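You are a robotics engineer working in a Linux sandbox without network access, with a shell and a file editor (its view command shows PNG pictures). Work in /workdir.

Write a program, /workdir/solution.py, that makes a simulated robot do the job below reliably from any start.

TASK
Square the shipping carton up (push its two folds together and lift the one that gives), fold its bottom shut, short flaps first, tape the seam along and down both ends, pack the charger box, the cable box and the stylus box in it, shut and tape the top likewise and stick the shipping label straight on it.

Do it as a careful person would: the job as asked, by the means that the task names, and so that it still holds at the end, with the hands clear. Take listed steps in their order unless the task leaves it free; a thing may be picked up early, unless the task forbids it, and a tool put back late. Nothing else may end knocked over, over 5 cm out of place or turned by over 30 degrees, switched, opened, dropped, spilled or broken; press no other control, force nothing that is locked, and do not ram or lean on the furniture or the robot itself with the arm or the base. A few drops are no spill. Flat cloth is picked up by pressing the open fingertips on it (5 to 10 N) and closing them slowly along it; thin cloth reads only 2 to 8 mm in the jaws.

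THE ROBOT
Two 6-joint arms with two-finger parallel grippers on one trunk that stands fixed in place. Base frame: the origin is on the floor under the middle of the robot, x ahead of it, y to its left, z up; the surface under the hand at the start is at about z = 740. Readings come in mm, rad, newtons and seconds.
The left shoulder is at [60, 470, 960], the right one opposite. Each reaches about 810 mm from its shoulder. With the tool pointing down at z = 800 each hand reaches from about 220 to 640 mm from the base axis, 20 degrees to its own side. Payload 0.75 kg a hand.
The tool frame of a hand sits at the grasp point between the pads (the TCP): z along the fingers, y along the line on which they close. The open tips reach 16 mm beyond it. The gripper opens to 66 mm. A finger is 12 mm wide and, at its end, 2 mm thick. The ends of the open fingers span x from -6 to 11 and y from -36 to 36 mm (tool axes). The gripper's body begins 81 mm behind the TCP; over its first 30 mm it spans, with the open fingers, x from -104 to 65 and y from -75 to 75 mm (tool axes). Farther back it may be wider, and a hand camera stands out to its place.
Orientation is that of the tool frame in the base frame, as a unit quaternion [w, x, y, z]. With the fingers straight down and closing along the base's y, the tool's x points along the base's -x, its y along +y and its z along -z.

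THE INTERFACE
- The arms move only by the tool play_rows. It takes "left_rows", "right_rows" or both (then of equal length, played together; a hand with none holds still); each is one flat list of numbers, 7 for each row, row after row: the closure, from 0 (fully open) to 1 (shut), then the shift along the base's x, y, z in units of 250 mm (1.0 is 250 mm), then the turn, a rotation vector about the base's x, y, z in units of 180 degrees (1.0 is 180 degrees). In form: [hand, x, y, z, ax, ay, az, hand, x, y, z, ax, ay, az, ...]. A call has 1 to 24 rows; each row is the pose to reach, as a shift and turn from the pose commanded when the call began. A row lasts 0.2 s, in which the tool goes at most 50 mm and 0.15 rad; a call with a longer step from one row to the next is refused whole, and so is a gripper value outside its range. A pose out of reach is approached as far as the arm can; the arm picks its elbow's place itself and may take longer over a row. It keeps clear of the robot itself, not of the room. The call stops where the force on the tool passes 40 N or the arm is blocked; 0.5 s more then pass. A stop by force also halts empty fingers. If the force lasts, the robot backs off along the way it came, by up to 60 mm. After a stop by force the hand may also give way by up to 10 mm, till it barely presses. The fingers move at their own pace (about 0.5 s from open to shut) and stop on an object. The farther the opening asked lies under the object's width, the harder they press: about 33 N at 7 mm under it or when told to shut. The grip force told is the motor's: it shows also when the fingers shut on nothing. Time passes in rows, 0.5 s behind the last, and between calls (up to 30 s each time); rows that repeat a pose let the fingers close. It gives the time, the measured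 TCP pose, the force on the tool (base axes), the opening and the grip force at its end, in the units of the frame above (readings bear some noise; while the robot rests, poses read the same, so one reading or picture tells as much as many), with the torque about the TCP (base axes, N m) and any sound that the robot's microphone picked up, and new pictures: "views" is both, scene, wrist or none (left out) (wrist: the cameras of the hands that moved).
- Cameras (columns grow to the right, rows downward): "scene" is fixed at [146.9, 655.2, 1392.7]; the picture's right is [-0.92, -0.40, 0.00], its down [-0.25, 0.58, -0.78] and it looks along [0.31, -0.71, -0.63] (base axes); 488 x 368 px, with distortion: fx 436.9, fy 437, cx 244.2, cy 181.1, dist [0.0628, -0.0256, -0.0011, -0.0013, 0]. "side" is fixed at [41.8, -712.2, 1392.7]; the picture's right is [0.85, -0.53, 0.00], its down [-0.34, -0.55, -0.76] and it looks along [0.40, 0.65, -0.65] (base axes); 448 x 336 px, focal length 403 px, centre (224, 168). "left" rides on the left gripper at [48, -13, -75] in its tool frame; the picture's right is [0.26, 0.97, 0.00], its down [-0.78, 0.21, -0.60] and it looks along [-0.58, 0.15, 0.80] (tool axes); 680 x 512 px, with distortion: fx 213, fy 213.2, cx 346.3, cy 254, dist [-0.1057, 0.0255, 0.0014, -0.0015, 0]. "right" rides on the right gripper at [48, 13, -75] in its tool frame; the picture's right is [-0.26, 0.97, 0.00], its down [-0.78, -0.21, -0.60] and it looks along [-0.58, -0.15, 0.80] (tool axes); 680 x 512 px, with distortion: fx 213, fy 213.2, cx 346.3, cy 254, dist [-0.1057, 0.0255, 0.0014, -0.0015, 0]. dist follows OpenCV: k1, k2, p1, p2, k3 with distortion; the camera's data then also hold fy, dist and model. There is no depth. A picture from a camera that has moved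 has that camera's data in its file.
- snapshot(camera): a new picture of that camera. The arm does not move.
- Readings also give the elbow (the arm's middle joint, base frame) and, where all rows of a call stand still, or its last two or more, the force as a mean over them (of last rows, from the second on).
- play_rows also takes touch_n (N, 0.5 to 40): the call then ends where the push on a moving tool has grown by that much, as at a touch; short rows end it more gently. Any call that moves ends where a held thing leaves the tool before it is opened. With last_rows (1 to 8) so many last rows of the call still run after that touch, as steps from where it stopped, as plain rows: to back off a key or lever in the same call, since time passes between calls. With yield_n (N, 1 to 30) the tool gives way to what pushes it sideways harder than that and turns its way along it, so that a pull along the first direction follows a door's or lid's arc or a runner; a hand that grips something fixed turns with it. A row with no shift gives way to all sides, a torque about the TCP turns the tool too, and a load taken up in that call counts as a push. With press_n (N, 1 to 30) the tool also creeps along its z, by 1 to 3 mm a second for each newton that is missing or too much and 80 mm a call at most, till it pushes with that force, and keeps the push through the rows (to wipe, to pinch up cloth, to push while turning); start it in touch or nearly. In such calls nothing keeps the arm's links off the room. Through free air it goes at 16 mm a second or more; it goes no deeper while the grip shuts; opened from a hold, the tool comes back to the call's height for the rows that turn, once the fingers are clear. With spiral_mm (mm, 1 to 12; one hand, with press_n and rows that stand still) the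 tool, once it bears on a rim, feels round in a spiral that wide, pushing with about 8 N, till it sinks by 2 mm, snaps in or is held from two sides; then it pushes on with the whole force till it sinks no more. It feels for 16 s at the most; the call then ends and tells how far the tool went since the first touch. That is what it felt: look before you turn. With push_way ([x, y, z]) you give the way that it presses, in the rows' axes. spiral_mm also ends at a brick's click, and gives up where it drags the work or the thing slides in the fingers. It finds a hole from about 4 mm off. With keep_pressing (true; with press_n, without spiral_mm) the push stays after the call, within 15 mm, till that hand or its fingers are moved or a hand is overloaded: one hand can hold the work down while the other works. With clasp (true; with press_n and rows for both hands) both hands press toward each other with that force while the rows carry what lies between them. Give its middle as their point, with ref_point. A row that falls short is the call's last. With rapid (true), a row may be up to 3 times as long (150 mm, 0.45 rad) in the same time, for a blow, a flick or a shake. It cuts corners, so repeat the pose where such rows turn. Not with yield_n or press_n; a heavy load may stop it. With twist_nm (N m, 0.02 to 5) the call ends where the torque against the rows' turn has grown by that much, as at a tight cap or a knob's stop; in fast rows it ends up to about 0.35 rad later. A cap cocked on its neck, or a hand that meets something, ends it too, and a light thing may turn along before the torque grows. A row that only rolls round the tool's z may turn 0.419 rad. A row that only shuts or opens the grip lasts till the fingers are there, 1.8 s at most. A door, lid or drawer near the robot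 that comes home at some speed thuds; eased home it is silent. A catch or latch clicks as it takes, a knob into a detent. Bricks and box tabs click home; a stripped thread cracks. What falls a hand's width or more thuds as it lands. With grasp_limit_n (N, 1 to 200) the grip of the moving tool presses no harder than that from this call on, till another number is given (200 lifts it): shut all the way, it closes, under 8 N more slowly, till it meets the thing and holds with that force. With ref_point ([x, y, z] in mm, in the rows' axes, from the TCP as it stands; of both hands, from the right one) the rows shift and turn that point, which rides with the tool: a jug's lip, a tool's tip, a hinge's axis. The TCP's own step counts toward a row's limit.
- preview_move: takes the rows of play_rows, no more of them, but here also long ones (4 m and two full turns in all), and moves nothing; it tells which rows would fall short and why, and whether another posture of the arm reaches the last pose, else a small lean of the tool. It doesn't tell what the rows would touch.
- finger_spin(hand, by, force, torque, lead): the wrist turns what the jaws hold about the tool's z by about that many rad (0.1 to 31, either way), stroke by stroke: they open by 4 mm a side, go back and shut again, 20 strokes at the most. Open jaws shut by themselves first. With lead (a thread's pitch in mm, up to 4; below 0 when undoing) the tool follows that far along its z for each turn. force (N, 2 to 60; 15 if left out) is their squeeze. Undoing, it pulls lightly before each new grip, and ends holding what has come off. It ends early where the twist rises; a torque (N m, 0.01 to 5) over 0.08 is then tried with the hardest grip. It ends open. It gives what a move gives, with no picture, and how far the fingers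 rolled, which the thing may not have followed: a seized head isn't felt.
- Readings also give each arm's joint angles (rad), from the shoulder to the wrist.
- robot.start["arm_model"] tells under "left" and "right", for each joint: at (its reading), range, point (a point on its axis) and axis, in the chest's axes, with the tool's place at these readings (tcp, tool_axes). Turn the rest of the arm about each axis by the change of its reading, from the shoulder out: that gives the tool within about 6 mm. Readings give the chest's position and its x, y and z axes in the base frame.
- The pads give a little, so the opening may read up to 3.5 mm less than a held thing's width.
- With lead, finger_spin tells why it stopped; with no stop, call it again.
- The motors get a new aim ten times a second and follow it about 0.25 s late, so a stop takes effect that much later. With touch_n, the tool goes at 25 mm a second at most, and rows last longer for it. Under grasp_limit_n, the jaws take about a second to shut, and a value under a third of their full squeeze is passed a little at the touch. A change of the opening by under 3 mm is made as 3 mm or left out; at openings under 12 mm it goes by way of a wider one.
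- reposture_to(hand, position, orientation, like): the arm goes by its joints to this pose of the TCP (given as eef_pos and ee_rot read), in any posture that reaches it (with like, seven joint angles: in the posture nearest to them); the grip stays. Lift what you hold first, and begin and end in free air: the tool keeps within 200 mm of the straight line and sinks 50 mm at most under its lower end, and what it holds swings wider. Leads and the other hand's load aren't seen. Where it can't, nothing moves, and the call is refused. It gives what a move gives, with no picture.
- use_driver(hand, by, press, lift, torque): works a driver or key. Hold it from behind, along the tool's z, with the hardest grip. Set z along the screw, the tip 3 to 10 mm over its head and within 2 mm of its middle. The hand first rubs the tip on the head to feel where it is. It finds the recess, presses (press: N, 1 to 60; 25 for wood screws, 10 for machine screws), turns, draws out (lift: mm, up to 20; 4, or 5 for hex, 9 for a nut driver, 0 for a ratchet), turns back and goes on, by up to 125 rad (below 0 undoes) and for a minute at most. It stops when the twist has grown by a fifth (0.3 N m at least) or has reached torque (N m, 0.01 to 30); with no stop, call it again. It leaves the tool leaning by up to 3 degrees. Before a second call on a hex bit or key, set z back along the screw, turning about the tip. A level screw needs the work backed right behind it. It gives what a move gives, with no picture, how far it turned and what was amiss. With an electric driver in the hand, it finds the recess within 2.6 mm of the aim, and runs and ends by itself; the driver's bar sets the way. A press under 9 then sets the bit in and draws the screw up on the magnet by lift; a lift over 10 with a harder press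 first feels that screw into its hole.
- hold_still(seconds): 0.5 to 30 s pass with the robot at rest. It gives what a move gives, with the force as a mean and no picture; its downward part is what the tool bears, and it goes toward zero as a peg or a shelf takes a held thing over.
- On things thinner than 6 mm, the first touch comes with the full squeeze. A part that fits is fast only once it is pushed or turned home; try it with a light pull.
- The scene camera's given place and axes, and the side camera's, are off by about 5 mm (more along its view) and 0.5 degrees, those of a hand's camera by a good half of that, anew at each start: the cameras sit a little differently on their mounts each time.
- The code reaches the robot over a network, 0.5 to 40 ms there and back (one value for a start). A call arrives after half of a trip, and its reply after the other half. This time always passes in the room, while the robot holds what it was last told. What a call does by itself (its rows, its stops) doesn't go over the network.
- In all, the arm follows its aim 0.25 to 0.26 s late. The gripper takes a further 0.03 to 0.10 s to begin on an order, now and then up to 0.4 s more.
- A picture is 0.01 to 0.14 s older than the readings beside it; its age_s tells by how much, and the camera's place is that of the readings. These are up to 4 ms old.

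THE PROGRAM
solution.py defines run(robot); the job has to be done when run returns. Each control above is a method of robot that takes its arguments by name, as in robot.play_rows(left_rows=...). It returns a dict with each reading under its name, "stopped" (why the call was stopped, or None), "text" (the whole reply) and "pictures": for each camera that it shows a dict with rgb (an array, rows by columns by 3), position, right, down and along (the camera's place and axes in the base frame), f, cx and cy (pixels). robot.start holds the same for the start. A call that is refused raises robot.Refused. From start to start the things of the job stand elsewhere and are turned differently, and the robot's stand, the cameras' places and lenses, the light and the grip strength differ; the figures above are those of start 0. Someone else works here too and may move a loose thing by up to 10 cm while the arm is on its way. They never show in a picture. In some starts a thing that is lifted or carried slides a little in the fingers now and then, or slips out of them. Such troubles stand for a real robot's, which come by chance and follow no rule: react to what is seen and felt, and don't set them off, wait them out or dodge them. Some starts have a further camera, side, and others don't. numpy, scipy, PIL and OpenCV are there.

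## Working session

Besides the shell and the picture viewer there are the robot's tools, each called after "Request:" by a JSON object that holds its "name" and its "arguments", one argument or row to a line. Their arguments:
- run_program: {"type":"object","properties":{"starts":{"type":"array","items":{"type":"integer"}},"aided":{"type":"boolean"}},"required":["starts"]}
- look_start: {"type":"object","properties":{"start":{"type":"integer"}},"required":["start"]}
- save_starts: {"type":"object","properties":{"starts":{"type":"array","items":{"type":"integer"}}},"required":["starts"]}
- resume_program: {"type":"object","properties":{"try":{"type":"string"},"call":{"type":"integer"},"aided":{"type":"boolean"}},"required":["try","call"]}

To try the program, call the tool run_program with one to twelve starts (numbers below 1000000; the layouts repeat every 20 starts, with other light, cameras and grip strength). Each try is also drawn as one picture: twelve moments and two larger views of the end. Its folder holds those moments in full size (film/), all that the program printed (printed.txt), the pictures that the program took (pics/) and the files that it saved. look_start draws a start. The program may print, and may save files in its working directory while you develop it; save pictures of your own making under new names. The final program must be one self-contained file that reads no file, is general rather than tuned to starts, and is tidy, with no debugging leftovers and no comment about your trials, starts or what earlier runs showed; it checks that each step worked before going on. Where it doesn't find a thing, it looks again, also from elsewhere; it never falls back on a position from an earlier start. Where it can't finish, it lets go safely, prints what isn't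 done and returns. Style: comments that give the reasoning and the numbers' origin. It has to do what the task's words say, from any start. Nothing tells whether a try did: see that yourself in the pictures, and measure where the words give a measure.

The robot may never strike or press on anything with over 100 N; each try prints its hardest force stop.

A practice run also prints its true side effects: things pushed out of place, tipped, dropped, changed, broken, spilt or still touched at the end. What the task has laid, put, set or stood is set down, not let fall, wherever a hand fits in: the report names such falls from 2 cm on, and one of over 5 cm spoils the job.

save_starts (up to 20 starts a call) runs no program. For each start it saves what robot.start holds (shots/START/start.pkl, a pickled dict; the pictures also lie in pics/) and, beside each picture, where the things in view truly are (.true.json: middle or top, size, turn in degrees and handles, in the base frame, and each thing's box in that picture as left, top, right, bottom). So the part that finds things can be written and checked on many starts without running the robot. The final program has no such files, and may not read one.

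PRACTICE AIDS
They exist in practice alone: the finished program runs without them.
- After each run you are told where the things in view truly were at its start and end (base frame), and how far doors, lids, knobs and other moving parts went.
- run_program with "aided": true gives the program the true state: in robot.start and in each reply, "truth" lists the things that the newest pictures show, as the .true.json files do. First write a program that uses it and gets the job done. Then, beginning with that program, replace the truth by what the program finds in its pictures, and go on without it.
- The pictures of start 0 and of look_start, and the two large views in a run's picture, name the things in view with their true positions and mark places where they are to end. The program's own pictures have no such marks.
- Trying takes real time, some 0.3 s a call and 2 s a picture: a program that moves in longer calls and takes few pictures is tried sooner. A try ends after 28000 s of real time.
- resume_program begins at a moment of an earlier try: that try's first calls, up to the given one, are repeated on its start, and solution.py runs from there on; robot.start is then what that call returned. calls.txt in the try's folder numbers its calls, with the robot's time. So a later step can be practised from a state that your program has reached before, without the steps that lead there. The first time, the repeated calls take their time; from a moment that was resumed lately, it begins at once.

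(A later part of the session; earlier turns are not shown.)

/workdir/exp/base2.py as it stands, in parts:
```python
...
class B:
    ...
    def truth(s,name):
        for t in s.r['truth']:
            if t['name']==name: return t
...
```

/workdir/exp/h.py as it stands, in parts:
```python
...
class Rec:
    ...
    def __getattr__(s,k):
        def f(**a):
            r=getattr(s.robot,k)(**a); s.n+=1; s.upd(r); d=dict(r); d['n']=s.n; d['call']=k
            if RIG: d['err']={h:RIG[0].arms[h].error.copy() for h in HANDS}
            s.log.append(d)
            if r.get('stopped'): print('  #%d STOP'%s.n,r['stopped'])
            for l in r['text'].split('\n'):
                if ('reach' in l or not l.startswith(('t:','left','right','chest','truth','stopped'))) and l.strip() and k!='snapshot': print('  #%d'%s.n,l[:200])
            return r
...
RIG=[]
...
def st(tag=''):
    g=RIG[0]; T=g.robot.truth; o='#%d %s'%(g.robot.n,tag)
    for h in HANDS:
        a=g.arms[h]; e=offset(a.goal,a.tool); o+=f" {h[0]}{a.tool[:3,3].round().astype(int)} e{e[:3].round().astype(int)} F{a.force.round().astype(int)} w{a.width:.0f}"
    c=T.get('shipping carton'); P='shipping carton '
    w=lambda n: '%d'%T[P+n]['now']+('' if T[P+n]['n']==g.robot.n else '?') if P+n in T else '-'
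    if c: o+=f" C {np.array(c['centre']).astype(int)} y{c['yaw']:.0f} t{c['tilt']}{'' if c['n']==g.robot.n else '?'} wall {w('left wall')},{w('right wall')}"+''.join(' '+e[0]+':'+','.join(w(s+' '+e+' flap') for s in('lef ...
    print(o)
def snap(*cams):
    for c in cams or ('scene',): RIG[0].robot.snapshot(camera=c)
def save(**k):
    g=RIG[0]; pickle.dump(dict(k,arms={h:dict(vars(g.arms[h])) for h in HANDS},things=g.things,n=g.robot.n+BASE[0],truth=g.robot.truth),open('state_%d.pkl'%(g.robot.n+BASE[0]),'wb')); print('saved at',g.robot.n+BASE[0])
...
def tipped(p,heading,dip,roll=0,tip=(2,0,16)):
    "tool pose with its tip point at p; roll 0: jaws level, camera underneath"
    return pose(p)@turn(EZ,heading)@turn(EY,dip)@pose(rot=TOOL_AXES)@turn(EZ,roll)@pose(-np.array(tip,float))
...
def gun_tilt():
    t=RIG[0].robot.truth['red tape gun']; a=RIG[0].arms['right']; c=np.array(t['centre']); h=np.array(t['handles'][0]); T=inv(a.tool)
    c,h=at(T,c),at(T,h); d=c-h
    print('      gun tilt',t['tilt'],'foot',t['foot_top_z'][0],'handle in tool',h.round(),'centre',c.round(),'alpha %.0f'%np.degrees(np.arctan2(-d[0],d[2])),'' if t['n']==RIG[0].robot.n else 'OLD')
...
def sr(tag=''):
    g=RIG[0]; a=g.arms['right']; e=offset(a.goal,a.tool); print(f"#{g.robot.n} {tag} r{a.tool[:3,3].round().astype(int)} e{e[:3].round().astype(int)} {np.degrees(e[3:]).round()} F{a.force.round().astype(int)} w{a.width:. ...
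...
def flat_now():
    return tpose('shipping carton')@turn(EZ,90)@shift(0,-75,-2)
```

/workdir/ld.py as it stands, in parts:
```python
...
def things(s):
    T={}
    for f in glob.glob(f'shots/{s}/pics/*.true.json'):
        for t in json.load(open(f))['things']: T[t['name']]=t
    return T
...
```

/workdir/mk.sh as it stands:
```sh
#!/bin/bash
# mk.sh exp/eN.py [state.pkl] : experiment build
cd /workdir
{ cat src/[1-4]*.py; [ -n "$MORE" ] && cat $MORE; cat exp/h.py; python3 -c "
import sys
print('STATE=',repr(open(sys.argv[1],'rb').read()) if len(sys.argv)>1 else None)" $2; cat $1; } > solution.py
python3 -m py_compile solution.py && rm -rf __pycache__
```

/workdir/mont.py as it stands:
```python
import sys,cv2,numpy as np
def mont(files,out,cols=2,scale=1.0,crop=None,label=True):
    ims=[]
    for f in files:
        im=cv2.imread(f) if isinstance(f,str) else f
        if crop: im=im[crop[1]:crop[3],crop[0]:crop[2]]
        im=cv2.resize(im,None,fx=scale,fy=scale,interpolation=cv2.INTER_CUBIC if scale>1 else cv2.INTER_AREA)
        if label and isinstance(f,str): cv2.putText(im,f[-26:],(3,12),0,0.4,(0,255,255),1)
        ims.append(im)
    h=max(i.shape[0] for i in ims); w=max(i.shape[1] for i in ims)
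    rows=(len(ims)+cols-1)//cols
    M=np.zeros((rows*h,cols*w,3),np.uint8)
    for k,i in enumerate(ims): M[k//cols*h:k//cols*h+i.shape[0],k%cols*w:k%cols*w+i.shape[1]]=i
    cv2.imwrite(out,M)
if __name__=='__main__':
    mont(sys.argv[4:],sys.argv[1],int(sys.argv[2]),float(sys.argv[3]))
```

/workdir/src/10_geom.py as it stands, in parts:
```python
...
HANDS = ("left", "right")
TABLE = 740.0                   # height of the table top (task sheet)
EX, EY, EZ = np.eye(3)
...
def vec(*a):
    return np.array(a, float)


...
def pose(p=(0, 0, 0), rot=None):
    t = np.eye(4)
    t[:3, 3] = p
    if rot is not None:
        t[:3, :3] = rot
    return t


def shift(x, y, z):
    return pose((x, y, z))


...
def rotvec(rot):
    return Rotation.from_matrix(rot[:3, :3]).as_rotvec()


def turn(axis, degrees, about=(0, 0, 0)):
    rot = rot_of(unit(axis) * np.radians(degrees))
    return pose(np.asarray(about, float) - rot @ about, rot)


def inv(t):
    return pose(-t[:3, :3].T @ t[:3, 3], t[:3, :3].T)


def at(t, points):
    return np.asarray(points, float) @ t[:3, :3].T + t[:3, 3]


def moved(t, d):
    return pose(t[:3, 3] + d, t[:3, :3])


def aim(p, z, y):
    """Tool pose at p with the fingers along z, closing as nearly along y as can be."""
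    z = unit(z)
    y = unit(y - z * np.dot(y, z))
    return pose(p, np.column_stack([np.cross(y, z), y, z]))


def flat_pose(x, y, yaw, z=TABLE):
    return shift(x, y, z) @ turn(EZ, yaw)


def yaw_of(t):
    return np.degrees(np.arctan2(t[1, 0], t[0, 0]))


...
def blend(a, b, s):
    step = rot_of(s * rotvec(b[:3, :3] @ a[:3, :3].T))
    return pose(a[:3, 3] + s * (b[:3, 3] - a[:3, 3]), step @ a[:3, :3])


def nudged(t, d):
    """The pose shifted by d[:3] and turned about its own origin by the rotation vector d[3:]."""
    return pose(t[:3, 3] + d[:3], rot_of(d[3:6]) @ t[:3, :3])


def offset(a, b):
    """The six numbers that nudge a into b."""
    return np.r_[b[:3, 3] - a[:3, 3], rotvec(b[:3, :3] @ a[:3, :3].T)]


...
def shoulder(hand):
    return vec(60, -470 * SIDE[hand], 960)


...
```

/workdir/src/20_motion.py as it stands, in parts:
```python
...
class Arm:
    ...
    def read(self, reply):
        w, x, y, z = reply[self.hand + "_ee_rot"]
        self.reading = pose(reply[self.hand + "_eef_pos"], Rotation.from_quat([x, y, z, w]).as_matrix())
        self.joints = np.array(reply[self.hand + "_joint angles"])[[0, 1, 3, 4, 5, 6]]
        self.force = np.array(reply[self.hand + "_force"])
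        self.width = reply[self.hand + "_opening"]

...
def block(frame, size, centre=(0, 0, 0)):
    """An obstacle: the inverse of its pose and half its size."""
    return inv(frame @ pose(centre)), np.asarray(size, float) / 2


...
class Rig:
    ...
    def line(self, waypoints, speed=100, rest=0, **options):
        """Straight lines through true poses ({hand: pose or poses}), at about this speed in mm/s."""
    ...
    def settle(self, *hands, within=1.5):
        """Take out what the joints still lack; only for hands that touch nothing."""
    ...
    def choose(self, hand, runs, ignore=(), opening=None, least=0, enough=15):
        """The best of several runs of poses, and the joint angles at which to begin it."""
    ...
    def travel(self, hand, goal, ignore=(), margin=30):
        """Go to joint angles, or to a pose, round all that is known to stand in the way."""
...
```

Request:
{"name": "resume_program", "arguments": {
  "try": "017_start14",
  "call": 101,
  "aided": true
}}

```text
start 14: the program ran to its end; ended at 243 s after 31 calls; force stops 2, the hardest at 40 N; side effects: none; picture: runs/026_start14/film.png
truly, at the start (base frame, mm): shipping carton middle [424.0, -91.0, 742.0], turned -92.0 degrees; charger box middle [356.0, 84.0, 758.0], turned 37.0 degrees; shipping carton inside top [380.0, -89.0, 818.0], turned -92.0 degrees; cable box middle [357.0, 255.0, 752.0], turned 98.0 degrees; stylus box middle [258.0, 123.0, 751.0], turned -97.0 degrees; shipping label middle [526.0, 179.0, 815.0], turned -107.0 degrees; shipping carton left bottom flap middle [341.0, -53.0, 748.0], turned to 0.0 degrees (shut 90.0, open 0.0); shipping carton front bottom flap middle [335.0, -88.0, 742.0], turned to 0.0 degrees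 (shut 90.0, open 0.0); shipping carton left wall middle [426.0, -56.0, 748.0], turned to 2.0 degrees (shut 90.0, open 0.0); label feeder middle [551.0, 172.0, 777.0], turned -107.0 degrees; shipping carton back bottom flap middle [330.0, -238.0, 751.0], turned to 0.0 degrees (shut 90.0, open 0.0); shipping carton back wall middle [419.0, -241.0, 751.0], turned to 178.0 degrees (shut 90.0, open 0.0); shipping carton left top flap middle [510.0, -59.0, 748.0], turned to 0.0 degrees (shut 90.0, open 0.0); shipping carton front top flap middle [513.0, -94.0, 742.0], turned to 0.0 degrees (shut 90.0, open 0.0); shipping carton back top flap middle [508.0, -244.0, 751.0], turned to 0.0 degrees (shut 90.0, open 0.0); leaflet middle [704.0, -155.0, 873.0], turned -108.0 degrees
truly, at the end (base frame, mm): shipping carton middle [436.0, -135.0, 742.0], turned -92.0 degrees; charger box middle [253.0, 292.0, 758.0], turned -1.0 degrees; shipping carton inside top [391.0, -133.0, 818.0], turned -92.0 degrees; cable box middle [357.0, 255.0, 752.0], turned 98.0 degrees; stylus box middle [258.0, 123.0, 751.0], turned -97.0 degrees; shipping label middle [526.0, 179.0, 815.0], turned -107.0 degrees; shipping carton right wall middle [432.0, -262.0, 817.0], turned to 77.7 degrees (shut 90.0, open 0.0); shipping carton back wall middle [435.0, -166.0, 892.0], turned to 102.3 degrees (shut 90.0, open 0.0); shipping carton right top flap middle [517.0, -265.0, 816.0], turned to -0.0 degrees (shut 90.0, open 0.0); shipping carton right bottom flap middle [347.0, -262.0, 816.0], turned to -2.7 degrees (shut 90.0, open 0.0); shipping carton back top flap middle [524.0, -169.0, 892.0], turned to 0.0 degrees (shut 90.0, open 0.0); shipping carton back bottom flap middle [350.0, -164.0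, 876.0], turned to 24.6 degrees (shut 90.0, open 0.0); red tape gun middle [381.0, -495.0, 769.0], turned 9.0 degrees; shipping carton front top flap middle [525.0, -137.0, 742.0], turned to 0.5 degrees (shut 90.0, open 0.0); shipping carton front bottom flap middle [347.0, -132.0, 743.0], turned to 1.3 degrees (shut 90.0, open 0.0); shipping carton left wall middle [439.0, -39.0, 817.0], turned to 77.7 degrees (shut 90.0, open 0.0)
truly, parts that move: shipping carton left bottom flap turns from 90 (shut) to 0 (open) degrees: 0 at the start, -0.1 to 0 on the way, -0.1 at the end; shipping carton front bottom flap turns from 90 (shut) to 0 (open) degrees: 0 at the start, 0 to 1.4 on the way, 1.3 at the end; shipping carton left wall turns from 90 (shut) to 0 (open) degrees: 2 at the start, 2 to 135 on the way, 77.7 at the end; shipping carton back bottom flap turns from 90 (shut) to 0 (open) degrees: 0 at the start, 0 to 94.9 on the way, 24.6 at the end; shipping carton back wall turns from 90 (shut) to 0 (open) degrees: 178 at the start, 45 to 178 on the way, 102.3 at the end; shipping carton left top flap turns from 90 (shut) to 0 (open) degrees: 0 at the start, 0 to 0 on the way, 0 at the end; shipping carton front top flap turns from 90 (shut) to 0 (open) degrees: 0 at the start, 0 to 0.5 on the way, 0.5 at the end; shipping carton back top flap turns from 90 (shut) to 0 (open) degrees: 0 at the start, 0 to 0 on the way, 0 at the end
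```

```bash
cd /workdir && ./o ; ./pv 6 3 0.6
```

```text
runs/026_start14
  #2 STOP stopped in row 8 (right hand): the force on the tool passed its limit at 40 N (the readings are from after the stop); the commanded pose is now the measured one
  #2 stops so far: 1, the hardest at 40 N
#2 V l[433  36 752] e[0 0 1] F[1 0 1] w0 r[ 431 -183  929] e[0 0 0] F[-3  0  1] w65 C [430 -94 742] y-93 t0 wall 93,93 b:0,0,0,0 t:0,0,0,0
  #3 stops so far: 1, the hardest at 40 N
#3 left away l[402 153 839] e[-1 -3  8] F[10 -7 -6] w0 r[ 431 -184  929] e[ 0 -1  0] F[-1  0  2] w62 C [432 -94 743] y-92 t1 wall 93,93 b:0,0,0?,0 t:0,0,0,0
   choose left 9 8 gap 74 [ 1.2  0.7  0.9 -0.3  1.3  0.3]
  #6 stops so far: 1, the hardest at 40 N
  #7 stops so far: 1, the hardest at 40 N
  #8 stops so far: 1, the hardest at 40 N
  #9 stops so far: 1, the hardest at 40 N
  #10 stops so far: 1, the hardest at 40 N
  #11 stops so far: 1, the hardest at 40 N
saved at 112
  #12 stops so far: 1, the hardest at 40 N
#12 top 30 l[324 -45 899] e[-6 -1 13] F[  2 -13   5] w0 r[ 431 -185  929] e[ 0 -1  0] F[ 0 -2  2] w62 C [432 -94 742] y-92 t1 wall 93,93 b:0,0,1,14 t:0,0,0,0
  #13 stops so far: 1, the hardest at 40 N
#13 rel l[332 -45 931] e[-2  0  2] F[-9 20 -4] w0 r[ 431 -184  929] e[ 0 -1  0] F[ 1 -1  2] w62 C [432 -93 743] y-92 t1 wall 93,93 b:0,0,1,1 t:0,0,0,0
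  #14 stops so far: 1, the hardest at 40 N
#14 top 60 l[335 -44 875] e[-10  -1  10] F[-1 -4 11] w0 r[ 431 -185  929] e[ 1 -2  0] F[2 0 2] w62 C [432 -93 743] y-92 t1 wall 93,93 b:0,0,1,43 t:0,0,0,0
  #15 stops so far: 1, the hardest at 40 N
#15 rel l[331 -46 932] e[-2 -1  3] F[-8 21 -4] w0 r[ 431 -184  929] e[ 0 -1  0] F[1 0 1] w62 C [432 -93 743] y-92 t1 wall 93,93 b:0,0,1,19 t:0,0,0,0
  #16 stops so far: 1, the hardest at 40 N
#16 top 90 l[352 -44 854] e[-15   0   0] F[-4 -5  6] w0 r[ 435 -187  929] e[ 4 -4  0] F[ 2 -1 -1] w62 C [438 -94 743] y-93 t1 wall 92,92 b:0,0,1,66 t:0,0,0,0
  #18 stops so far: 1, the hardest at 40 N
#18 rel l[331 -46 933] e[-2 -1  3] F[-8 19 -4] w0 r[ 433 -186  929] e[ 3 -2  0] F[1 1 0] w62 C [437 -92 743] y-93 t1 wall 92,92 b:0,0,1,32 t:0?,0,0,0
  #19 stops so far: 1, the hardest at 40 N
  #20 stops so far: 1, the hardest at 40 N
#20 top 130 l[380 -43 853] e[-18   1  -8] F[-5 -4  4] w0 r[ 437 -188  930] e[ 6 -5  1] F[ 4 -1  0] w62 C [443 -90 743] y-94 t1 wall 90,90 b:0,0,1,94 t:0,0,0?,0
  #22 stops so far: 1, the hardest at 40 N
  #23 stops so far: 1, the hardest at 40 N
#23 rel l[331 -46 930] e[-2 -1  1] F[-9 21 -4] w0 r[ 432 -185  929] e[ 1 -2  0] F[-1 -1  1] w62 C [437 -82 743] y-94 t1 wall 88,88 b:0,0,1,48 t:0?,0,0,0
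  #25 stops so far: 1, the hardest at 40 N
  #26 stops so far: 1, the hardest at 40 N
#26 110 l[ 281  155 1030] e[-2  0  0] F[  5 -10   1] w0 r[ 439 -135  921] e[ 5 16 47] F[-17  -4  27] w62 C [438 -81 742] y-93 t0 wall 105,105 b:0?,0,1,48 t:0,0,0,0
  #27 stops so far: 1, the hardest at 40 N
#27 130 l[ 281  155 1030] e[-2  0  0] F[ 4 -8  1] w0 r[ 444 -101  883] e[ 8  8 28] F[-9 -6 15] w64 C [ 439 -118  745] y-93 t2 wall 135,135 b:0?,0,1,18 t:0,0,0,0
  #28 STOP stopped in row 6 (right hand): the force on the tool passed its limit at 40 N (the readings are from after the stop); the commanded pose is now the measured one
  #28 stops so far: 2, the hardest at 40 N
#28 150 l[ 281  155 1030] e[0 0 0] F[0 0 1] w0 r[454 -74 876] e[0 0 0] F[8 8 5] w66 C [450 -98 742] y-94 t0 wall 135,135 b:0?,0,1,7 t:0,0,0,0
  #29 stops so far: 2, the hardest at 40 N
  #30 stops so far: 2, the hardest at 40 N
#30 rel l[ 281  155 1030] e[0 0 0] F[1 0 0] w0 r[ 435 -294  936] e[ 3  1 11] F[ 9  3 -6] w66 C [ 436 -135  742] y-92 t0 wall 77,77 b:0?,-2,1,24 t:0?,0,0,0
```

```bash
cd /workdir
sed -i "s/'stopped'))) and/'stopped','stops so far'))) and/" exp/h.py
cat > lay.py <<'EOF'
from ld import *
ims=[]
for s in range(20):
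    T=things(s); im=np.full((235,400,3),255,np.uint8); k=.3
    px=lambda p: np.int32(np.c_[(520-p[:,1])*k,(790-p[:,0])*k])
    def rect(F,sx,sy,c,cx=0,cy=0): cv2.polylines(im,[px(at(F,[(cx+a*sx/2,cy+b*sy/2,0) for a,b in((1,1),(1,-1),(-1,-1),(-1,1))]))],True,c,1)
    P=lambda n: flat_pose(*T[n]['centre'][:2],T[n]['yaw'])
    for v in range(-700,600,100): cv2.polylines(im,[px(np.array([[0,v],[800,v]]))],0,(235,235,235) if v else (170,170,170))
    for v in range(100,800,100): cv2.polylines(im,[px(np.array([[v,-900],[v,600]]))],0,(235,235,235))
    rect(flat_pose(0,0,0),350,1240,(90,90,90))
    for h in HANDS: cv2.circle(im,tuple(px(shoulder(h)[None])[0].tolist()),int(590*k),(200,230,200))
    F=P('shipping carton')@turn(EZ,90)@shift(0,-75,0); rect(F,254,370,(0,120,200))
    for n,c in(('charger box',(120,120,120)),('cable box',(255,0,0)),('stylus box',(0,0,0)),('label feeder',(120,0,120)),('shipping label',(200,0,200)),('leaflet',(0,150,0))):
        if n in T: rect(P(n),*T[n]['size'][:2],c)
    if 'red tape gun' in T: G=P('red tape gun'); rect(G,107,107,(0,0,255),38,10); rect(G,307,23,(0,0,255),0,-17)
    cv2.putText(im,str(s),(2,14),0,.5,(0,0,0),1); cv2.rectangle(im,(0,0),(399,234),(0,0,0)); ims.append(im)
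cv2.imwrite('v/a.png',np.vstack([np.hstack(ims[i:i+4]) for i in range(0,20,4)]))
EOF
python3 lay.py
```

```text
Traceback (most recent call last):
  File "/workdir/lay.py", line 12, in <module>
    F=P('shipping carton')@turn(EZ,90)@shift(0,-75,0); rect(F,254,370,(0,120,200))
      ~^^^^^^^^^^^^^^^^^^^
  File "/workdir/lay.py", line 7, in <lambda>
    P=lambda n: flat_pose(*T[n]['centre'][:2],T[n]['yaw'])
                           ~^^^
KeyError: 'shipping carton'
```

View /workdir/v/a.png

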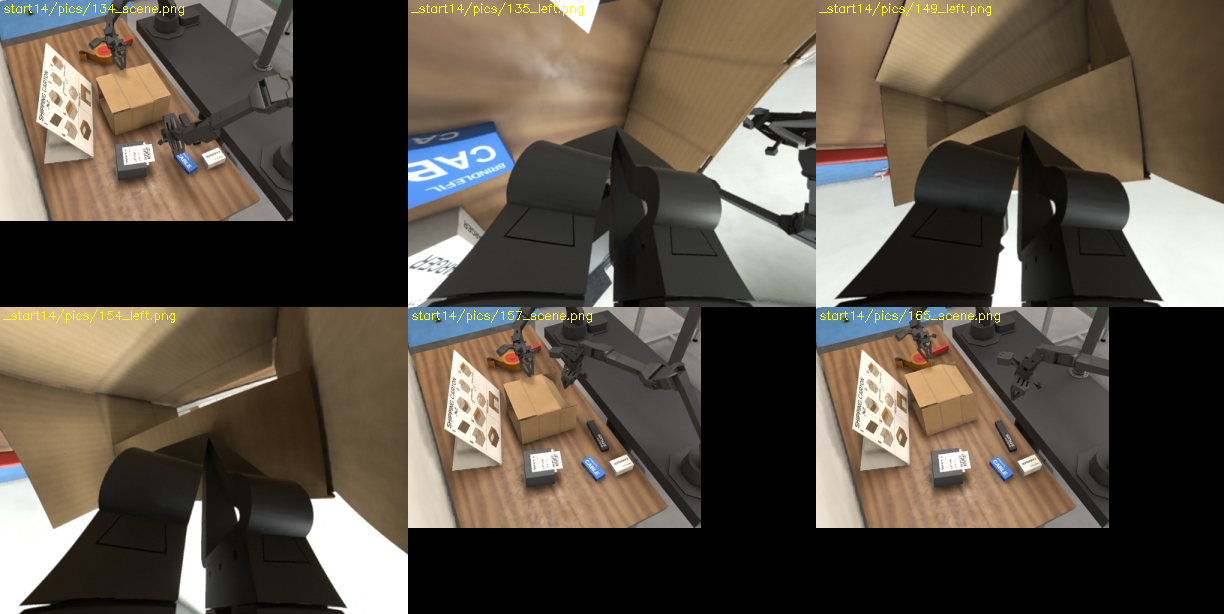

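```bash
cd /workdir && python3 - <<'EOF'
s=open('lay.py').read()
s=s.replace("F=P('shipping carton')@turn(EZ,90)@shift(0,-75,0); rect(F,254,370,(0,120,200))","""if 'shipping carton' in T: F=P('shipping carton')@turn(EZ,90)@shift(0,-75,0); rect(F,254,370,(0,120,200))
    else: print(s,list(T))""")
open('lay.py','w').write(s)
EOF
python3 lay.py | cut -c1-400
```

```text
3 ['charger box', 'shipping carton inside', 'cable box', 'stylus box', 'shipping label', 'shipping carton left bottom flap', 'shipping carton front bottom flap', 'shipping carton back bottom flap', 'shipping carton left wall', 'shipping carton right bottom flap', 'shipping carton back wall', 'shipping carton right wall', 'shipping carton left top flap', 'shipping carton front top flap', 'shipping 
6 ['charger box', 'shipping carton inside', 'cable box', 'stylus box', 'shipping label', 'shipping carton front bottom flap', 'shipping carton left bottom flap', 'shipping carton back bottom flap', 'shipping carton left wall', 'shipping carton back wall', 'shipping carton left top flap', 'shipping carton front top flap', 'shipping carton back top flap', 'label feeder', 'red tape gun']
```

```bash
cd /workdir && python3 - <<'EOF'
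s=open('lay.py').read()
s=s.replace("else: print(s,list(T))","else: t=T['shipping carton inside']; rect(flat_pose(*t['top'][:2],t['yaw']+90)@shift(44,-75,0),254,370,(0,120,200))")
open('lay.py','w').write(s)
EOF
python3 lay.py
```

```text
(no output)
```

View /workdir/v/a.png

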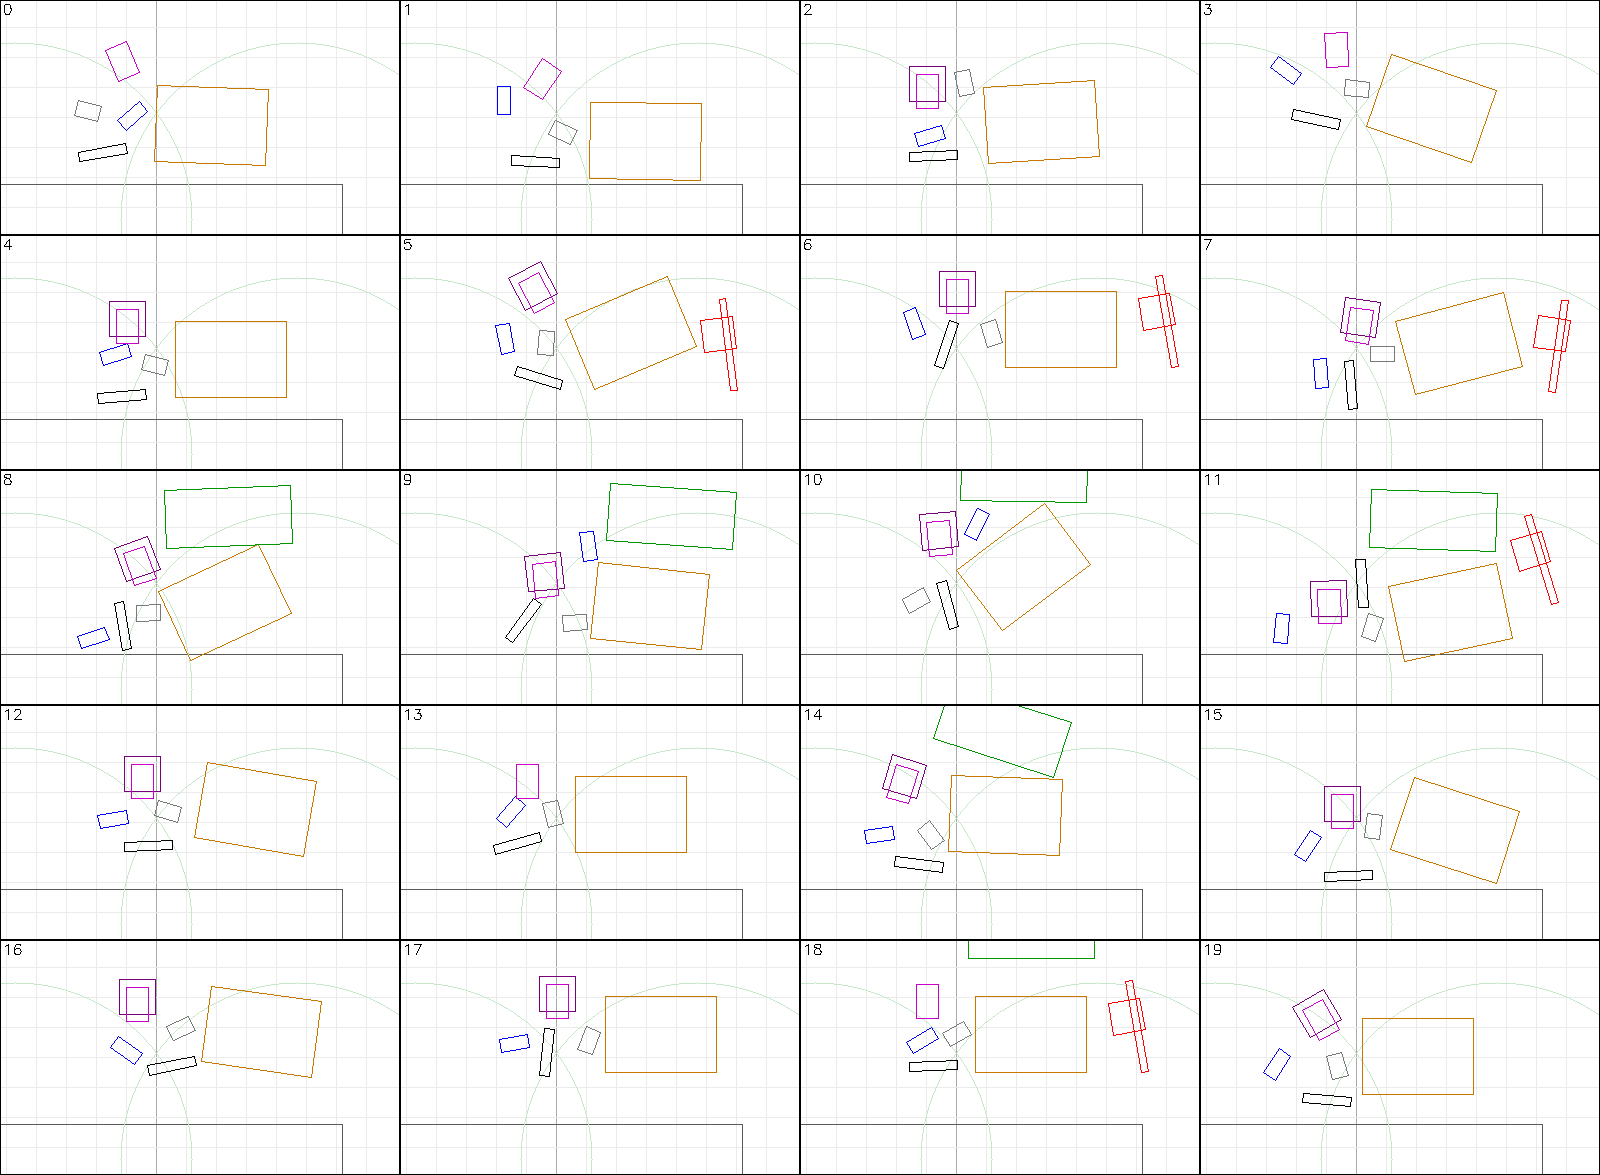

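```bash
cd /workdir && cat > exp/e15.py <<'EOF'
def main(g,S):
    a=g.arms['right']; GT=S['GT']; F=S['F']; flat=S['flat']
    def U(p,phi,hd=-2): return pose(p)@turn(EZ,hd)@turn(EX,phi)@pose(rot=np.column_stack([-EZ,EY,EX]))@shift(-143,47,0)@inv(GT)
    def stroke(p0,d,phi,hd):
        run,q=g.choose('right',[[U(p0+(0,0,40),phi,hd),U(p0,phi,hd),U(p0+d*60,phi,hd)]],ignore=['table','leaflet'],least=-20)
        g.travel('right',q,ignore=['leaflet']); g.line({'right':U(p0+(0,0,8),phi,hd)}); g.settle('right')
        g.line({'right':U(p0+(0,0,-7),phi,hd)},speed=30,rest=3); sr('press'); gun_tilt()
        g.line({'right':U(p0+(0,0,-7)+d*60,phi,hd)},speed=30); st('drag'); gun_tilt()
        g.line({'right':U(p0+(0,0,50)+d*70,phi,hd)},speed=50); st('lift'); snap('left','right','scene')
    stroke(at(flat,(-112,-90,24.5)),-flat[:3,1],10,-2)
    g.line({'right':moved(a.goal,(0,-150,30))})
    L=g.arms['left'].goal; g.line({'left':moved(L,(-40,-100,0))},speed=50); st('dragged')
    g.line({'left':[moved(L,(-40,-100,40)),moved(L,(-80,100,100))]}); snap('left'); flat=flat_now()
    stroke(at(flat,(30,110,22)),-flat[:3,0],10,yaw_of(flat)-90)
EOF
./mk.sh exp/e15.py runs/023_start14/state_102.pkl
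```

```text
(no output)
```

Request:
{"name": "resume_program", "arguments": {
  "try": "023_start14",
  "call": 102,
  "aided": true
}}

```text
start 14: the program ran to its end; ended at 228 s after 23 calls; force stops 0; side effects: ship gun is still touched; picture: runs/027_start14/film.png
truly, at the start (base frame, mm): shipping carton middle [424.0, -91.0, 742.0], turned -92.0 degrees; charger box middle [356.0, 84.0, 758.0], turned 37.0 degrees; shipping carton inside top [380.0, -89.0, 818.0], turned -92.0 degrees; cable box middle [357.0, 255.0, 752.0], turned 98.0 degrees; stylus box middle [258.0, 123.0, 751.0], turned -97.0 degrees; shipping label middle [526.0, 179.0, 815.0], turned -107.0 degrees; shipping carton left bottom flap middle [341.0, -53.0, 748.0], turned to 0.0 degrees (shut 90.0, open 0.0); shipping carton front bottom flap middle [335.0, -88.0, 742.0], turned to 0.0 degrees (shut 90.0, open 0.0); shipping carton left wall middle [426.0, -56.0, 748.0], turned to 2.0 degrees (shut 90.0, open 0.0); label feeder middle [551.0, 172.0, 777.0], turned -107.0 degrees; shipping carton back bottom flap middle [330.0, -238.0, 751.0], turned to 0.0 degrees (shut 90.0, open 0.0); shipping carton back wall middle [419.0, -241.0, 751.0], turned to 178.0 degrees (shut 90.0, open 0.0); shipping carton left top flap middle [510.0, -59.0, 748.0], turned to 0.0 degrees (shut 90.0, open 0.0); shipping carton front top flap middle [513.0, -94.0, 742.0], turned to 0.0 degrees (shut 90.0, open 0.0); shipping carton back top flap middle [508.0, -244.0, 751.0], turned to 0.0 degrees (shut 90.0, open 0.0); leaflet middle [704.0, -155.0, 873.0], turned -108.0 degrees
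truly, at the end (base frame, mm): shipping carton middle [385.0, -172.0, 742.0], turned -77.0 degrees; charger box middle [253.0, 292.0, 758.0], turned -1.0 degrees; cable box middle [357.0, 255.0, 752.0], turned 98.0 degrees; stylus box middle [258.0, 123.0, 751.0], turned -97.0 degrees; shipping label middle [526.0, 179.0, 815.0], turned -107.0 degrees; red tape gun middle [363.0, -139.0, 962.0], turned 18.0 degrees; shipping carton left bottom flap middle [294.0, -157.0, 748.0], turned to 0.3 degrees (shut 90.0, open 0.0); shipping carton left wall middle [377.0, -138.0, 748.0], turned to 2.0 degrees (shut 90.0, open 0.0); shipping carton front bottom flap middle [298.0, -192.0, 742.0], turned to -0.0 degrees (shut 90.0, open 0.0); shipping carton left top flap middle [460.0, -119.0, 748.0], turned to 0.0 degrees (shut 90.0, open 0.0); shipping carton front top flap middle [471.0, -153.0, 742.0], turned to 0.0 degrees (shut 90.0, open 0.0); label feeder middle [551.0, 172.0, 777.0], turned -107.0 degrees; shipping carton back bottom flap middle [331.0, -338.0, 751.0], turned to 0.5 degrees (shut 90.0, open 0.0); shipping carton back wall middle [418.0, -319.0, 751.0], turned to 178.0 degrees (shut 90.0, open 0.0); shipping carton back top flap middle [504.0, -299.0, 751.0], turned to -0.0 degrees (shut 90.0, open 0.0); leaflet middle [704.0, -155.0, 873.0], turned -108.0 degrees
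truly, parts that move: shipping carton left bottom flap turns from 90 (shut) to 0 (open) degrees: 0 at the start, 0 to 0.4 on the way, 0.3 at the end; shipping carton front bottom flap turns from 90 (shut) to 0 (open) degrees: 0 at the start, 0 to 0 on the way, -0 at the end; shipping carton left wall turns from 90 (shut) to 0 (open) degrees: 2 at the start, 2 to 2 on the way, 2 at the end; shipping carton back bottom flap turns from 90 (shut) to 0 (open) degrees: 0 at the start, 0 to 0.6 on the way, 0.5 at the end; shipping carton back wall turns from 90 (shut) to 0 (open) degrees: 178 at the start, 178 to 178 on the way, 178 at the end; shipping carton left top flap turns from 90 (shut) to 0 (open) degrees: 0 at the start, 0 to 0 on the way, 0 at the end; shipping carton front top flap turns from 90 (shut) to 0 (open) degrees: 0 at the start, 0 to 0 on the way, 0 at the end; shipping carton back top flap turns from 90 (shut) to 0 (open) degrees: 0 at the start, 0 to 0 on the way, -0 at the end
```

```bash
cd /workdir && ./o | cut -c1-170; ./pv 7 4 0.5
```

```text
runs/027_start14
   choose right 1 1 gap 67 [ 0.8 -0.3  2.1 -0.3  1.1  0.9]
#3 press r[ 308 -260  995] e[2 2 4] [ 1. -1.  1.] F[ 2  2 13] w21.8
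      gun tilt 89 foot 750.0 handle in tool [-2. -0. -6.] centre [33. 17. 81.] alpha -22 
#4 drag l[361 -86 763] e[ 2 -1  6] F[-3  5  8] w0 r[ 305 -319  994] e[1 2 3] F[6 6 2] w22 C [426 -94 743] y-92 t1 wall 2,2? b:0,0?,0,0 t:0,0?,0,0
      gun tilt 90 foot 749.0 handle in tool [-2. -0. -6.] centre [33. 16. 81.] alpha -22 
#5 lift l[361 -86 762] e[ 3 -1  5] F[-2  4  5] w0 r[ 304 -332 1044] e[ 0  0 -3] F[  2   2 -12] w22 C [426 -94 742] y-92 t0 wall 2,2? b:0,0?,0,0 t:0,0?,0,0
#10 dragged l[ 322 -181  762] e[4 4 5] F[-8 22  8] w0 r[ 304 -482 1074] e[ 0  0 -3] F[ -6   3 -10] w22 C [ 385 -173  742] y-77 t0 wall 2,2? b:0,0?,0,0 t:0,0?,0,0
   choose right 1 1 gap 101 [ 1.   0.5  1.  -0.5  1.8  2.2]
#18 press r[ 398 -131  997] e[1 2 9] [ 1. -1.  0.] F[ 8 13 14] w21.8
      gun tilt 91 foot 748.0 handle in tool [-1.  1. -3.] centre [33. 17. 84.] alpha -21 
#19 drag l[280  12 865] e[ 1 -3  8] F[ 3 -5 -5] w0 r[ 341 -145  997] e[3 2 9] F[10 16  2] w22 C [ 385 -172  742] y-77 t0 wall 2,2? b:0,0?,0,0 t:0,0?,0,0
      gun tilt 91 foot 748.0 handle in tool [-1.  1. -3.] centre [34. 17. 84.] alpha -22 
#20 lift l[280  13 865] e[ 1 -3  8] F[ 4 -6 -4] w0 r[ 331 -148 1048] e[3 1 4] F[  1   0 -12] w22 C [ 385 -172  742] y-77 t0 wall 2,2? b:0,0?,0,0 t:0,0?,0,0
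```

View /workdir/v/a.png

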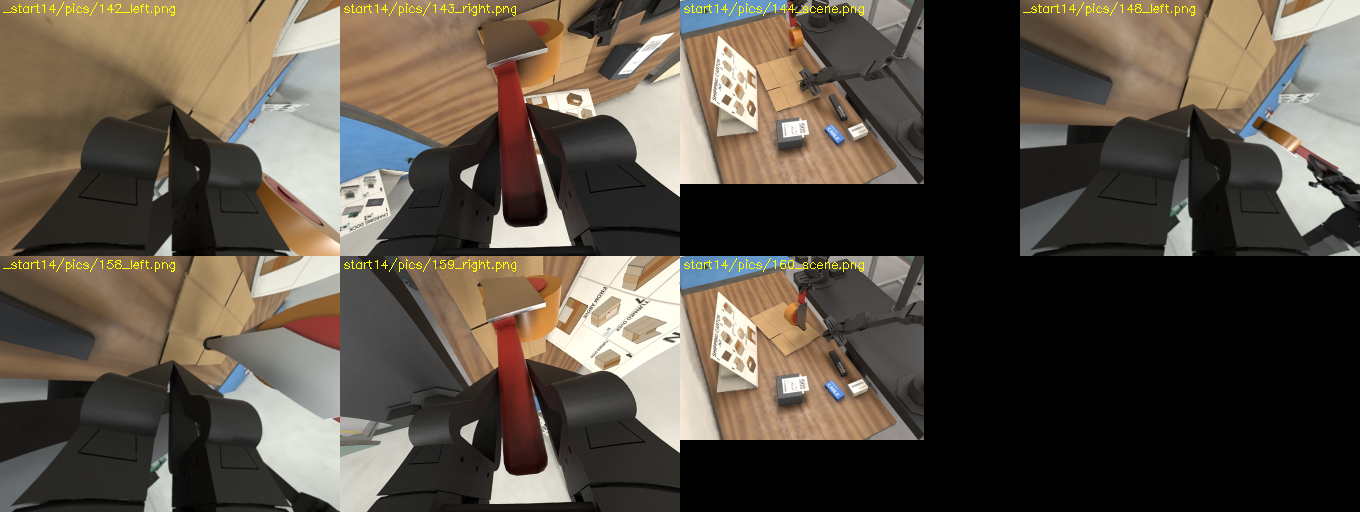

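```bash
cd /workdir
cat > src/45_carton.py <<'EOF'


# ----------------------------------------------------------------- the carton
# Its frame: origin in its middle, y along the seams toward its left end, z toward the flaps that
# are worked on. The sizes are measured on the flat carton; the walls are hinged at their inner faces.

LONG, WIDE, BOARD, FLAP = 220.0, 150.0, 3.5, 76.0
FAR, LEFT, NEAR, RIGHT = range(4)
RIM = (50.5, 47.0, 50.5, 47.0)          # the flaps' creases, from the middle
SPAN = (LONG, WIDE, LONG, WIDE)
UPPER_FLAPS, LOWER_FLAPS = 0, 1


class Carton:
    def __init__(self, frame, skew=0.0):
        self.frame = frame
        self.skew = skew                 # degrees by which the end walls stand off square
        self.flaps = np.zeros((2, 4))    # degrees by which each flap is folded in

    def wall(self, side):
        """A wall's frame: origin in the middle of the board, x outward, z as the carton's."""
        s = np.radians(self.skew)
        place = (shift(0, LONG / 2, 0) @ turn(EZ, 90 + self.skew) if side % 2
                 else shift(WIDE / 2 * np.cos(s), WIDE / 2 * np.sin(s), 0))
        return self.frame @ turn(EZ, 180 * (side // 2)) @ place @ shift(BOARD / 2, 0, 0)

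    def flap(self, side, end=UPPER_FLAPS, angle=None):
        """A flap's frame: origin in the middle of its crease, x out of its outer face, z toward its edge."""
        angle = self.flaps[end, side] if angle is None else angle
        return self.wall(side) @ turn(EX, 180 * end) @ shift(0, 0, RIM[side]) @ turn(EY, -angle)

    def panels(self):
        """Middle and size of each wall and flap."""
        return [(self.wall(k), (BOARD, SPAN[k], 2 * RIM[k])) for k in range(4)] + [
            (self.flap(k, end) @ shift(0, 0, FLAP / 2), (BOARD, SPAN[k] - 6, FLAP)) for end in (0, 1) for k in range(4)]

    def blocks(self):
        return [block(*panel) for panel in self.panels()]
EOF
cat >> exp/h.py <<'EOF'
NAMES={NEAR:'front',FAR:'back',LEFT:'left',RIGHT:'right'}
def true_carton(guess,flipped=False):
    "fit the carton to the truth of the newest reply"
    R=RIG[0].robot; T={k[16:]:t for k,t in R.truth.items() if k.startswith('shipping carton') and t['n']==R.n}
    names={NEAR:'back',FAR:'front',LEFT:'left',RIGHT:'right'} if flipped else NAMES; ends=('top','bottom') if flipped else('bottom','top')
    c=Carton(guess.frame,guess.skew); c.flaps=guess.flaps.copy(); pts=[]
    for k,n in names.items():
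        w='' if n=='front' else n+' wall'
        if w in T:
            pts.append((k,None,T[w]['centre']))
            if w: c.skew=(90-T[w]['now'] if n=='back' else T[w]['now']-90)
        for e in(0,1):
            f='%s %s flap'%(n,ends[e])
            if f in T: c.flaps[e,k]=T[f]['now']; pts.append((k,e,T[f]['centre']))
    def res(d):
        c.frame=nudged(guess.frame,d)
        return np.concatenate([(c.wall(k) if e is None else c.flap(k,e)@shift(0,0,38))[:3,3]-p for k,e,p in pts]+[d[3:]*3])
    fit=optimize.least_squares(res,np.zeros(6)); r=res(fit.x); c.misfit=np.abs(r).max()
    return c
def cs(c,tag='',flipped=False):
    g=RIG[0]; c=true_carton(c,flipped); o='#%d %s'%(g.robot.n,tag)
    for h in HANDS:
        a=g.arms[h]; e=offset(a.goal,a.tool); o+=f" {h[0]} e{e[:3].round().astype(int)} F{a.force.round().astype(int)}"
    print(o,'C',c.frame[:3,3].round().astype(int),np.degrees(rotvec(c.frame)).round().astype(int),'skew %.0f'%c.skew,c.flaps.round().astype(int).tolist(),'mf%.0f'%c.misfit); return c
EOF
cat > exp/e16.py <<'EOF'
def main(g,S):
    s=S['s']; snap('scene'); flat=S['flat']
    def fold(a,r=150): return vec(0,-35-r*np.cos(np.radians(a)),3.7+r*np.sin(np.radians(a)))
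    def T(a,r=150): return flat@tipped(fold(a,r),90,62-min(a,90)*.25+max(a-90,0)*.6,90*s,(4,-33*s,16))
    c=Carton(flat@shift(0,75,78.5)@turn(EY,-90)); c=cs(c,'start')
    g.line({'right':moved(T(90,146),(0,7,0))},speed=40); c=cs(c,'down')
    L=g.arms['left'].goal
    g.line({'left':[moved(L,(0,30,10)),moved(L,(-60,200,90))]}); c=cs(c,'left away')
    for a in(100,110,120,128,134): g.line({'right':moved(T(a,146),(0,5,0))},speed=50); c=cs(c,a)
    g.line({'right':[moved(T(a,146),(0,5,0)) for a in range(130,79,-10)]+[moved(T(75),(0,-50,30))]},speed=70); snap('scene'); c=cs(c,'rel')
    g.things['carton']=c.blocks()
    # clasp
    def grips(c,push,hd,dip,roll,flip):
        pl=at(c.wall(LEFT),(BOARD/2,-15,0)); pr=at(c.wall(RIGHT),(BOARD/2,15,0)); y=c.frame[:3,1]
        return tipped(pl-y*push*.3,hd,dip,roll,(4,0,16)), aim(pr+y*push*.7,y*np.cos(.3)-c.frame[:3,0]*np.sin(.3),flip*c.frame[:3,2])@shift(-4,0,-16)
    end=flat_pose(370,-170,0,TABLE+126.5)
    way=[c.frame,moved(c.frame,(0,0,40))]+[pose(blend(c.frame,end,k/6)[:3,3]*(1,1,0)+(0,0,TABLE+160),blend(c.frame,end,k/6)[:3,:3]) for k in range(7)]+[end]
    def along(push,*o):
        out=[]
        for F in way: d=Carton(F,c.skew); out.append(grips(d,push,*o))
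        return list(zip(*out))
    y=c.frame[:3,1]
    opts=[(hd,dip,roll,1) for hd in(-65,-80) for dip in(25,35,45) for roll in(0,90,-90)]
    runs=[[grips(c,-100,*o)[0]]+list(along(14,*o)[0]) for o in opts]; Lr,ql=g.choose('left',runs,ignore=['carton','arm'])
    runs=[[grips(c,-50,0,0,0,f)[1]]+list(along(14,0,0,0,f)[1]) for f in(1,-1)]; Rr,qr=g.choose('right',runs,ignore=['carton','arm'])
    g.travel('left',ql); g.travel('right',qr)
    g.line({'left':moved(Lr[1],y*8),'right':moved(Rr[1],-y*14)}); g.settle('left','right'); c=cs(c,'near')
    g.line({'left':Lr[1],'right':Rr[1]},speed=40); c=cs(c,'clasp')
    for a,b in((2,4),(4,7),(7,10),(10,11)): g.line({'left':Lr[a:b],'right':Rr[a:b]}); c=cs(c,b)
    y=end[:3,1]; g.line({'left':moved(Lr[-1],y*30),'right':moved(Rr[-1],-y*40)},speed=50); snap('scene','left','right'); c=cs(c,'free')
    g.things['carton']=c.blocks(); save(c=vars(c))
EOF
./mk.sh exp/e16.py runs/017_start14/state_101.pkl
```

```text
(no output)
```

Request:
{"name": "resume_program", "arguments": {
  "try": "017_start14",
  "call": 101,
  "aided": true
}}

```text
start 14: the program ran to its end; ended at 210 s after 24 calls; force stops 0; side effects: ship gun is still touched; picture: runs/028_start14/film.png
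truly, at the start (base frame, mm): shipping carton middle [424.0, -91.0, 742.0], turned -92.0 degrees; charger box middle [356.0, 84.0, 758.0], turned 37.0 degrees; shipping carton inside top [380.0, -89.0, 818.0], turned -92.0 degrees; cable box middle [357.0, 255.0, 752.0], turned 98.0 degrees; stylus box middle [258.0, 123.0, 751.0], turned -97.0 degrees; shipping label middle [526.0, 179.0, 815.0], turned -107.0 degrees; shipping carton left bottom flap middle [341.0, -53.0, 748.0], turned to 0.0 degrees (shut 90.0, open 0.0); shipping carton front bottom flap middle [335.0, -88.0, 742.0], turned to 0.0 degrees (shut 90.0, open 0.0); shipping carton left wall middle [426.0, -56.0, 748.0], turned to 2.0 degrees (shut 90.0, open 0.0); label feeder middle [551.0, 172.0, 777.0], turned -107.0 degrees; shipping carton back bottom flap middle [330.0, -238.0, 751.0], turned to 0.0 degrees (shut 90.0, open 0.0); shipping carton back wall middle [419.0, -241.0, 751.0], turned to 178.0 degrees (shut 90.0, open 0.0); shipping carton left top flap middle [510.0, -59.0, 748.0], turned to 0.0 degrees (shut 90.0, open 0.0); shipping carton front top flap middle [513.0, -94.0, 742.0], turned to 0.0 degrees (shut 90.0, open 0.0); shipping carton back top flap middle [508.0, -244.0, 751.0], turned to 0.0 degrees (shut 90.0, open 0.0); leaflet middle [704.0, -155.0, 873.0], turned -108.0 degrees
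truly, at the end (base frame, mm): shipping carton middle [426.0, -37.0, 742.0], turned -95.0 degrees; charger box middle [253.0, 292.0, 758.0], turned -1.0 degrees; shipping carton inside top [381.0, -34.0, 818.0], turned -95.0 degrees; cable box middle [357.0, 255.0, 752.0], turned 98.0 degrees; stylus box middle [258.0, 123.0, 751.0], turned -97.0 degrees; shipping label middle [526.0, 179.0, 815.0], turned -107.0 degrees; shipping carton left bottom flap middle [346.0, 34.0, 804.0], turned to -0.0 degrees (shut 90.0, open 0.0); shipping carton left wall middle [431.0, 27.0, 804.0], turned to 51.5 degrees (shut 90.0, open 0.0); shipping carton back wall middle [418.0, -130.0, 863.0], turned to 128.5 degrees (shut 90.0, open 0.0); shipping carton back bottom flap middle [329.0, -123.0, 863.0], turned to 0.0 degrees (shut 90.0, open 0.0); shipping carton front bottom flap middle [337.0, -30.0, 742.0], turned to 0.3 degrees (shut 90.0, open 0.0); shipping carton right wall middle [412.0, -195.0, 801.0], turned to 51.5 degrees (shut 90.0, open 0.0); shipping carton left top flap middle [516.0, 20.0, 804.0], turned to -0.0 degrees (shut 90.0, open 0.0); shipping carton back top flap middle [506.0, -137.0, 863.0], turned to 0.0 degrees (shut 90.0, open 0.0); shipping carton right bottom flap middle [328.0, -188.0, 801.0], turned to -0.0 degrees (shut 90.0, open 0.0); shipping carton right top flap middle [497.0, -202.0, 801.0], turned to -0.0 degrees (shut 90.0, open 0.0)
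truly, parts that move: shipping carton left bottom flap turns from 90 (shut) to 0 (open) degrees: 0 at the start, 0 to 0 on the way, -0 at the end; shipping carton front bottom flap turns from 90 (shut) to 0 (open) degrees: 0 at the start, 0 to 0.4 on the way, 0.3 at the end; shipping carton left wall turns from 90 (shut) to 0 (open) degrees: 2 at the start, 2 to 133.8 on the way, 51.5 at the end; shipping carton back bottom flap turns from 90 (shut) to 0 (open) degrees: 0 at the start, 0 to 0 on the way, 0 at the end; shipping carton back wall turns from 90 (shut) to 0 (open) degrees: 178 at the start, 46.2 to 178 on the way, 128.5 at the end; shipping carton left top flap turns from 90 (shut) to 0 (open) degrees: 0 at the start, 0 to 0 on the way, -0 at the end; shipping carton front top flap turns from 90 (shut) to 0 (open) degrees: 0 at the start, 0 to 0 on the way, -0 at the end; shipping carton back top flap turns from 90 (shut) to 0 (open) degrees: 0 at the start, 0 to 0 on the way, 0 at the end
```

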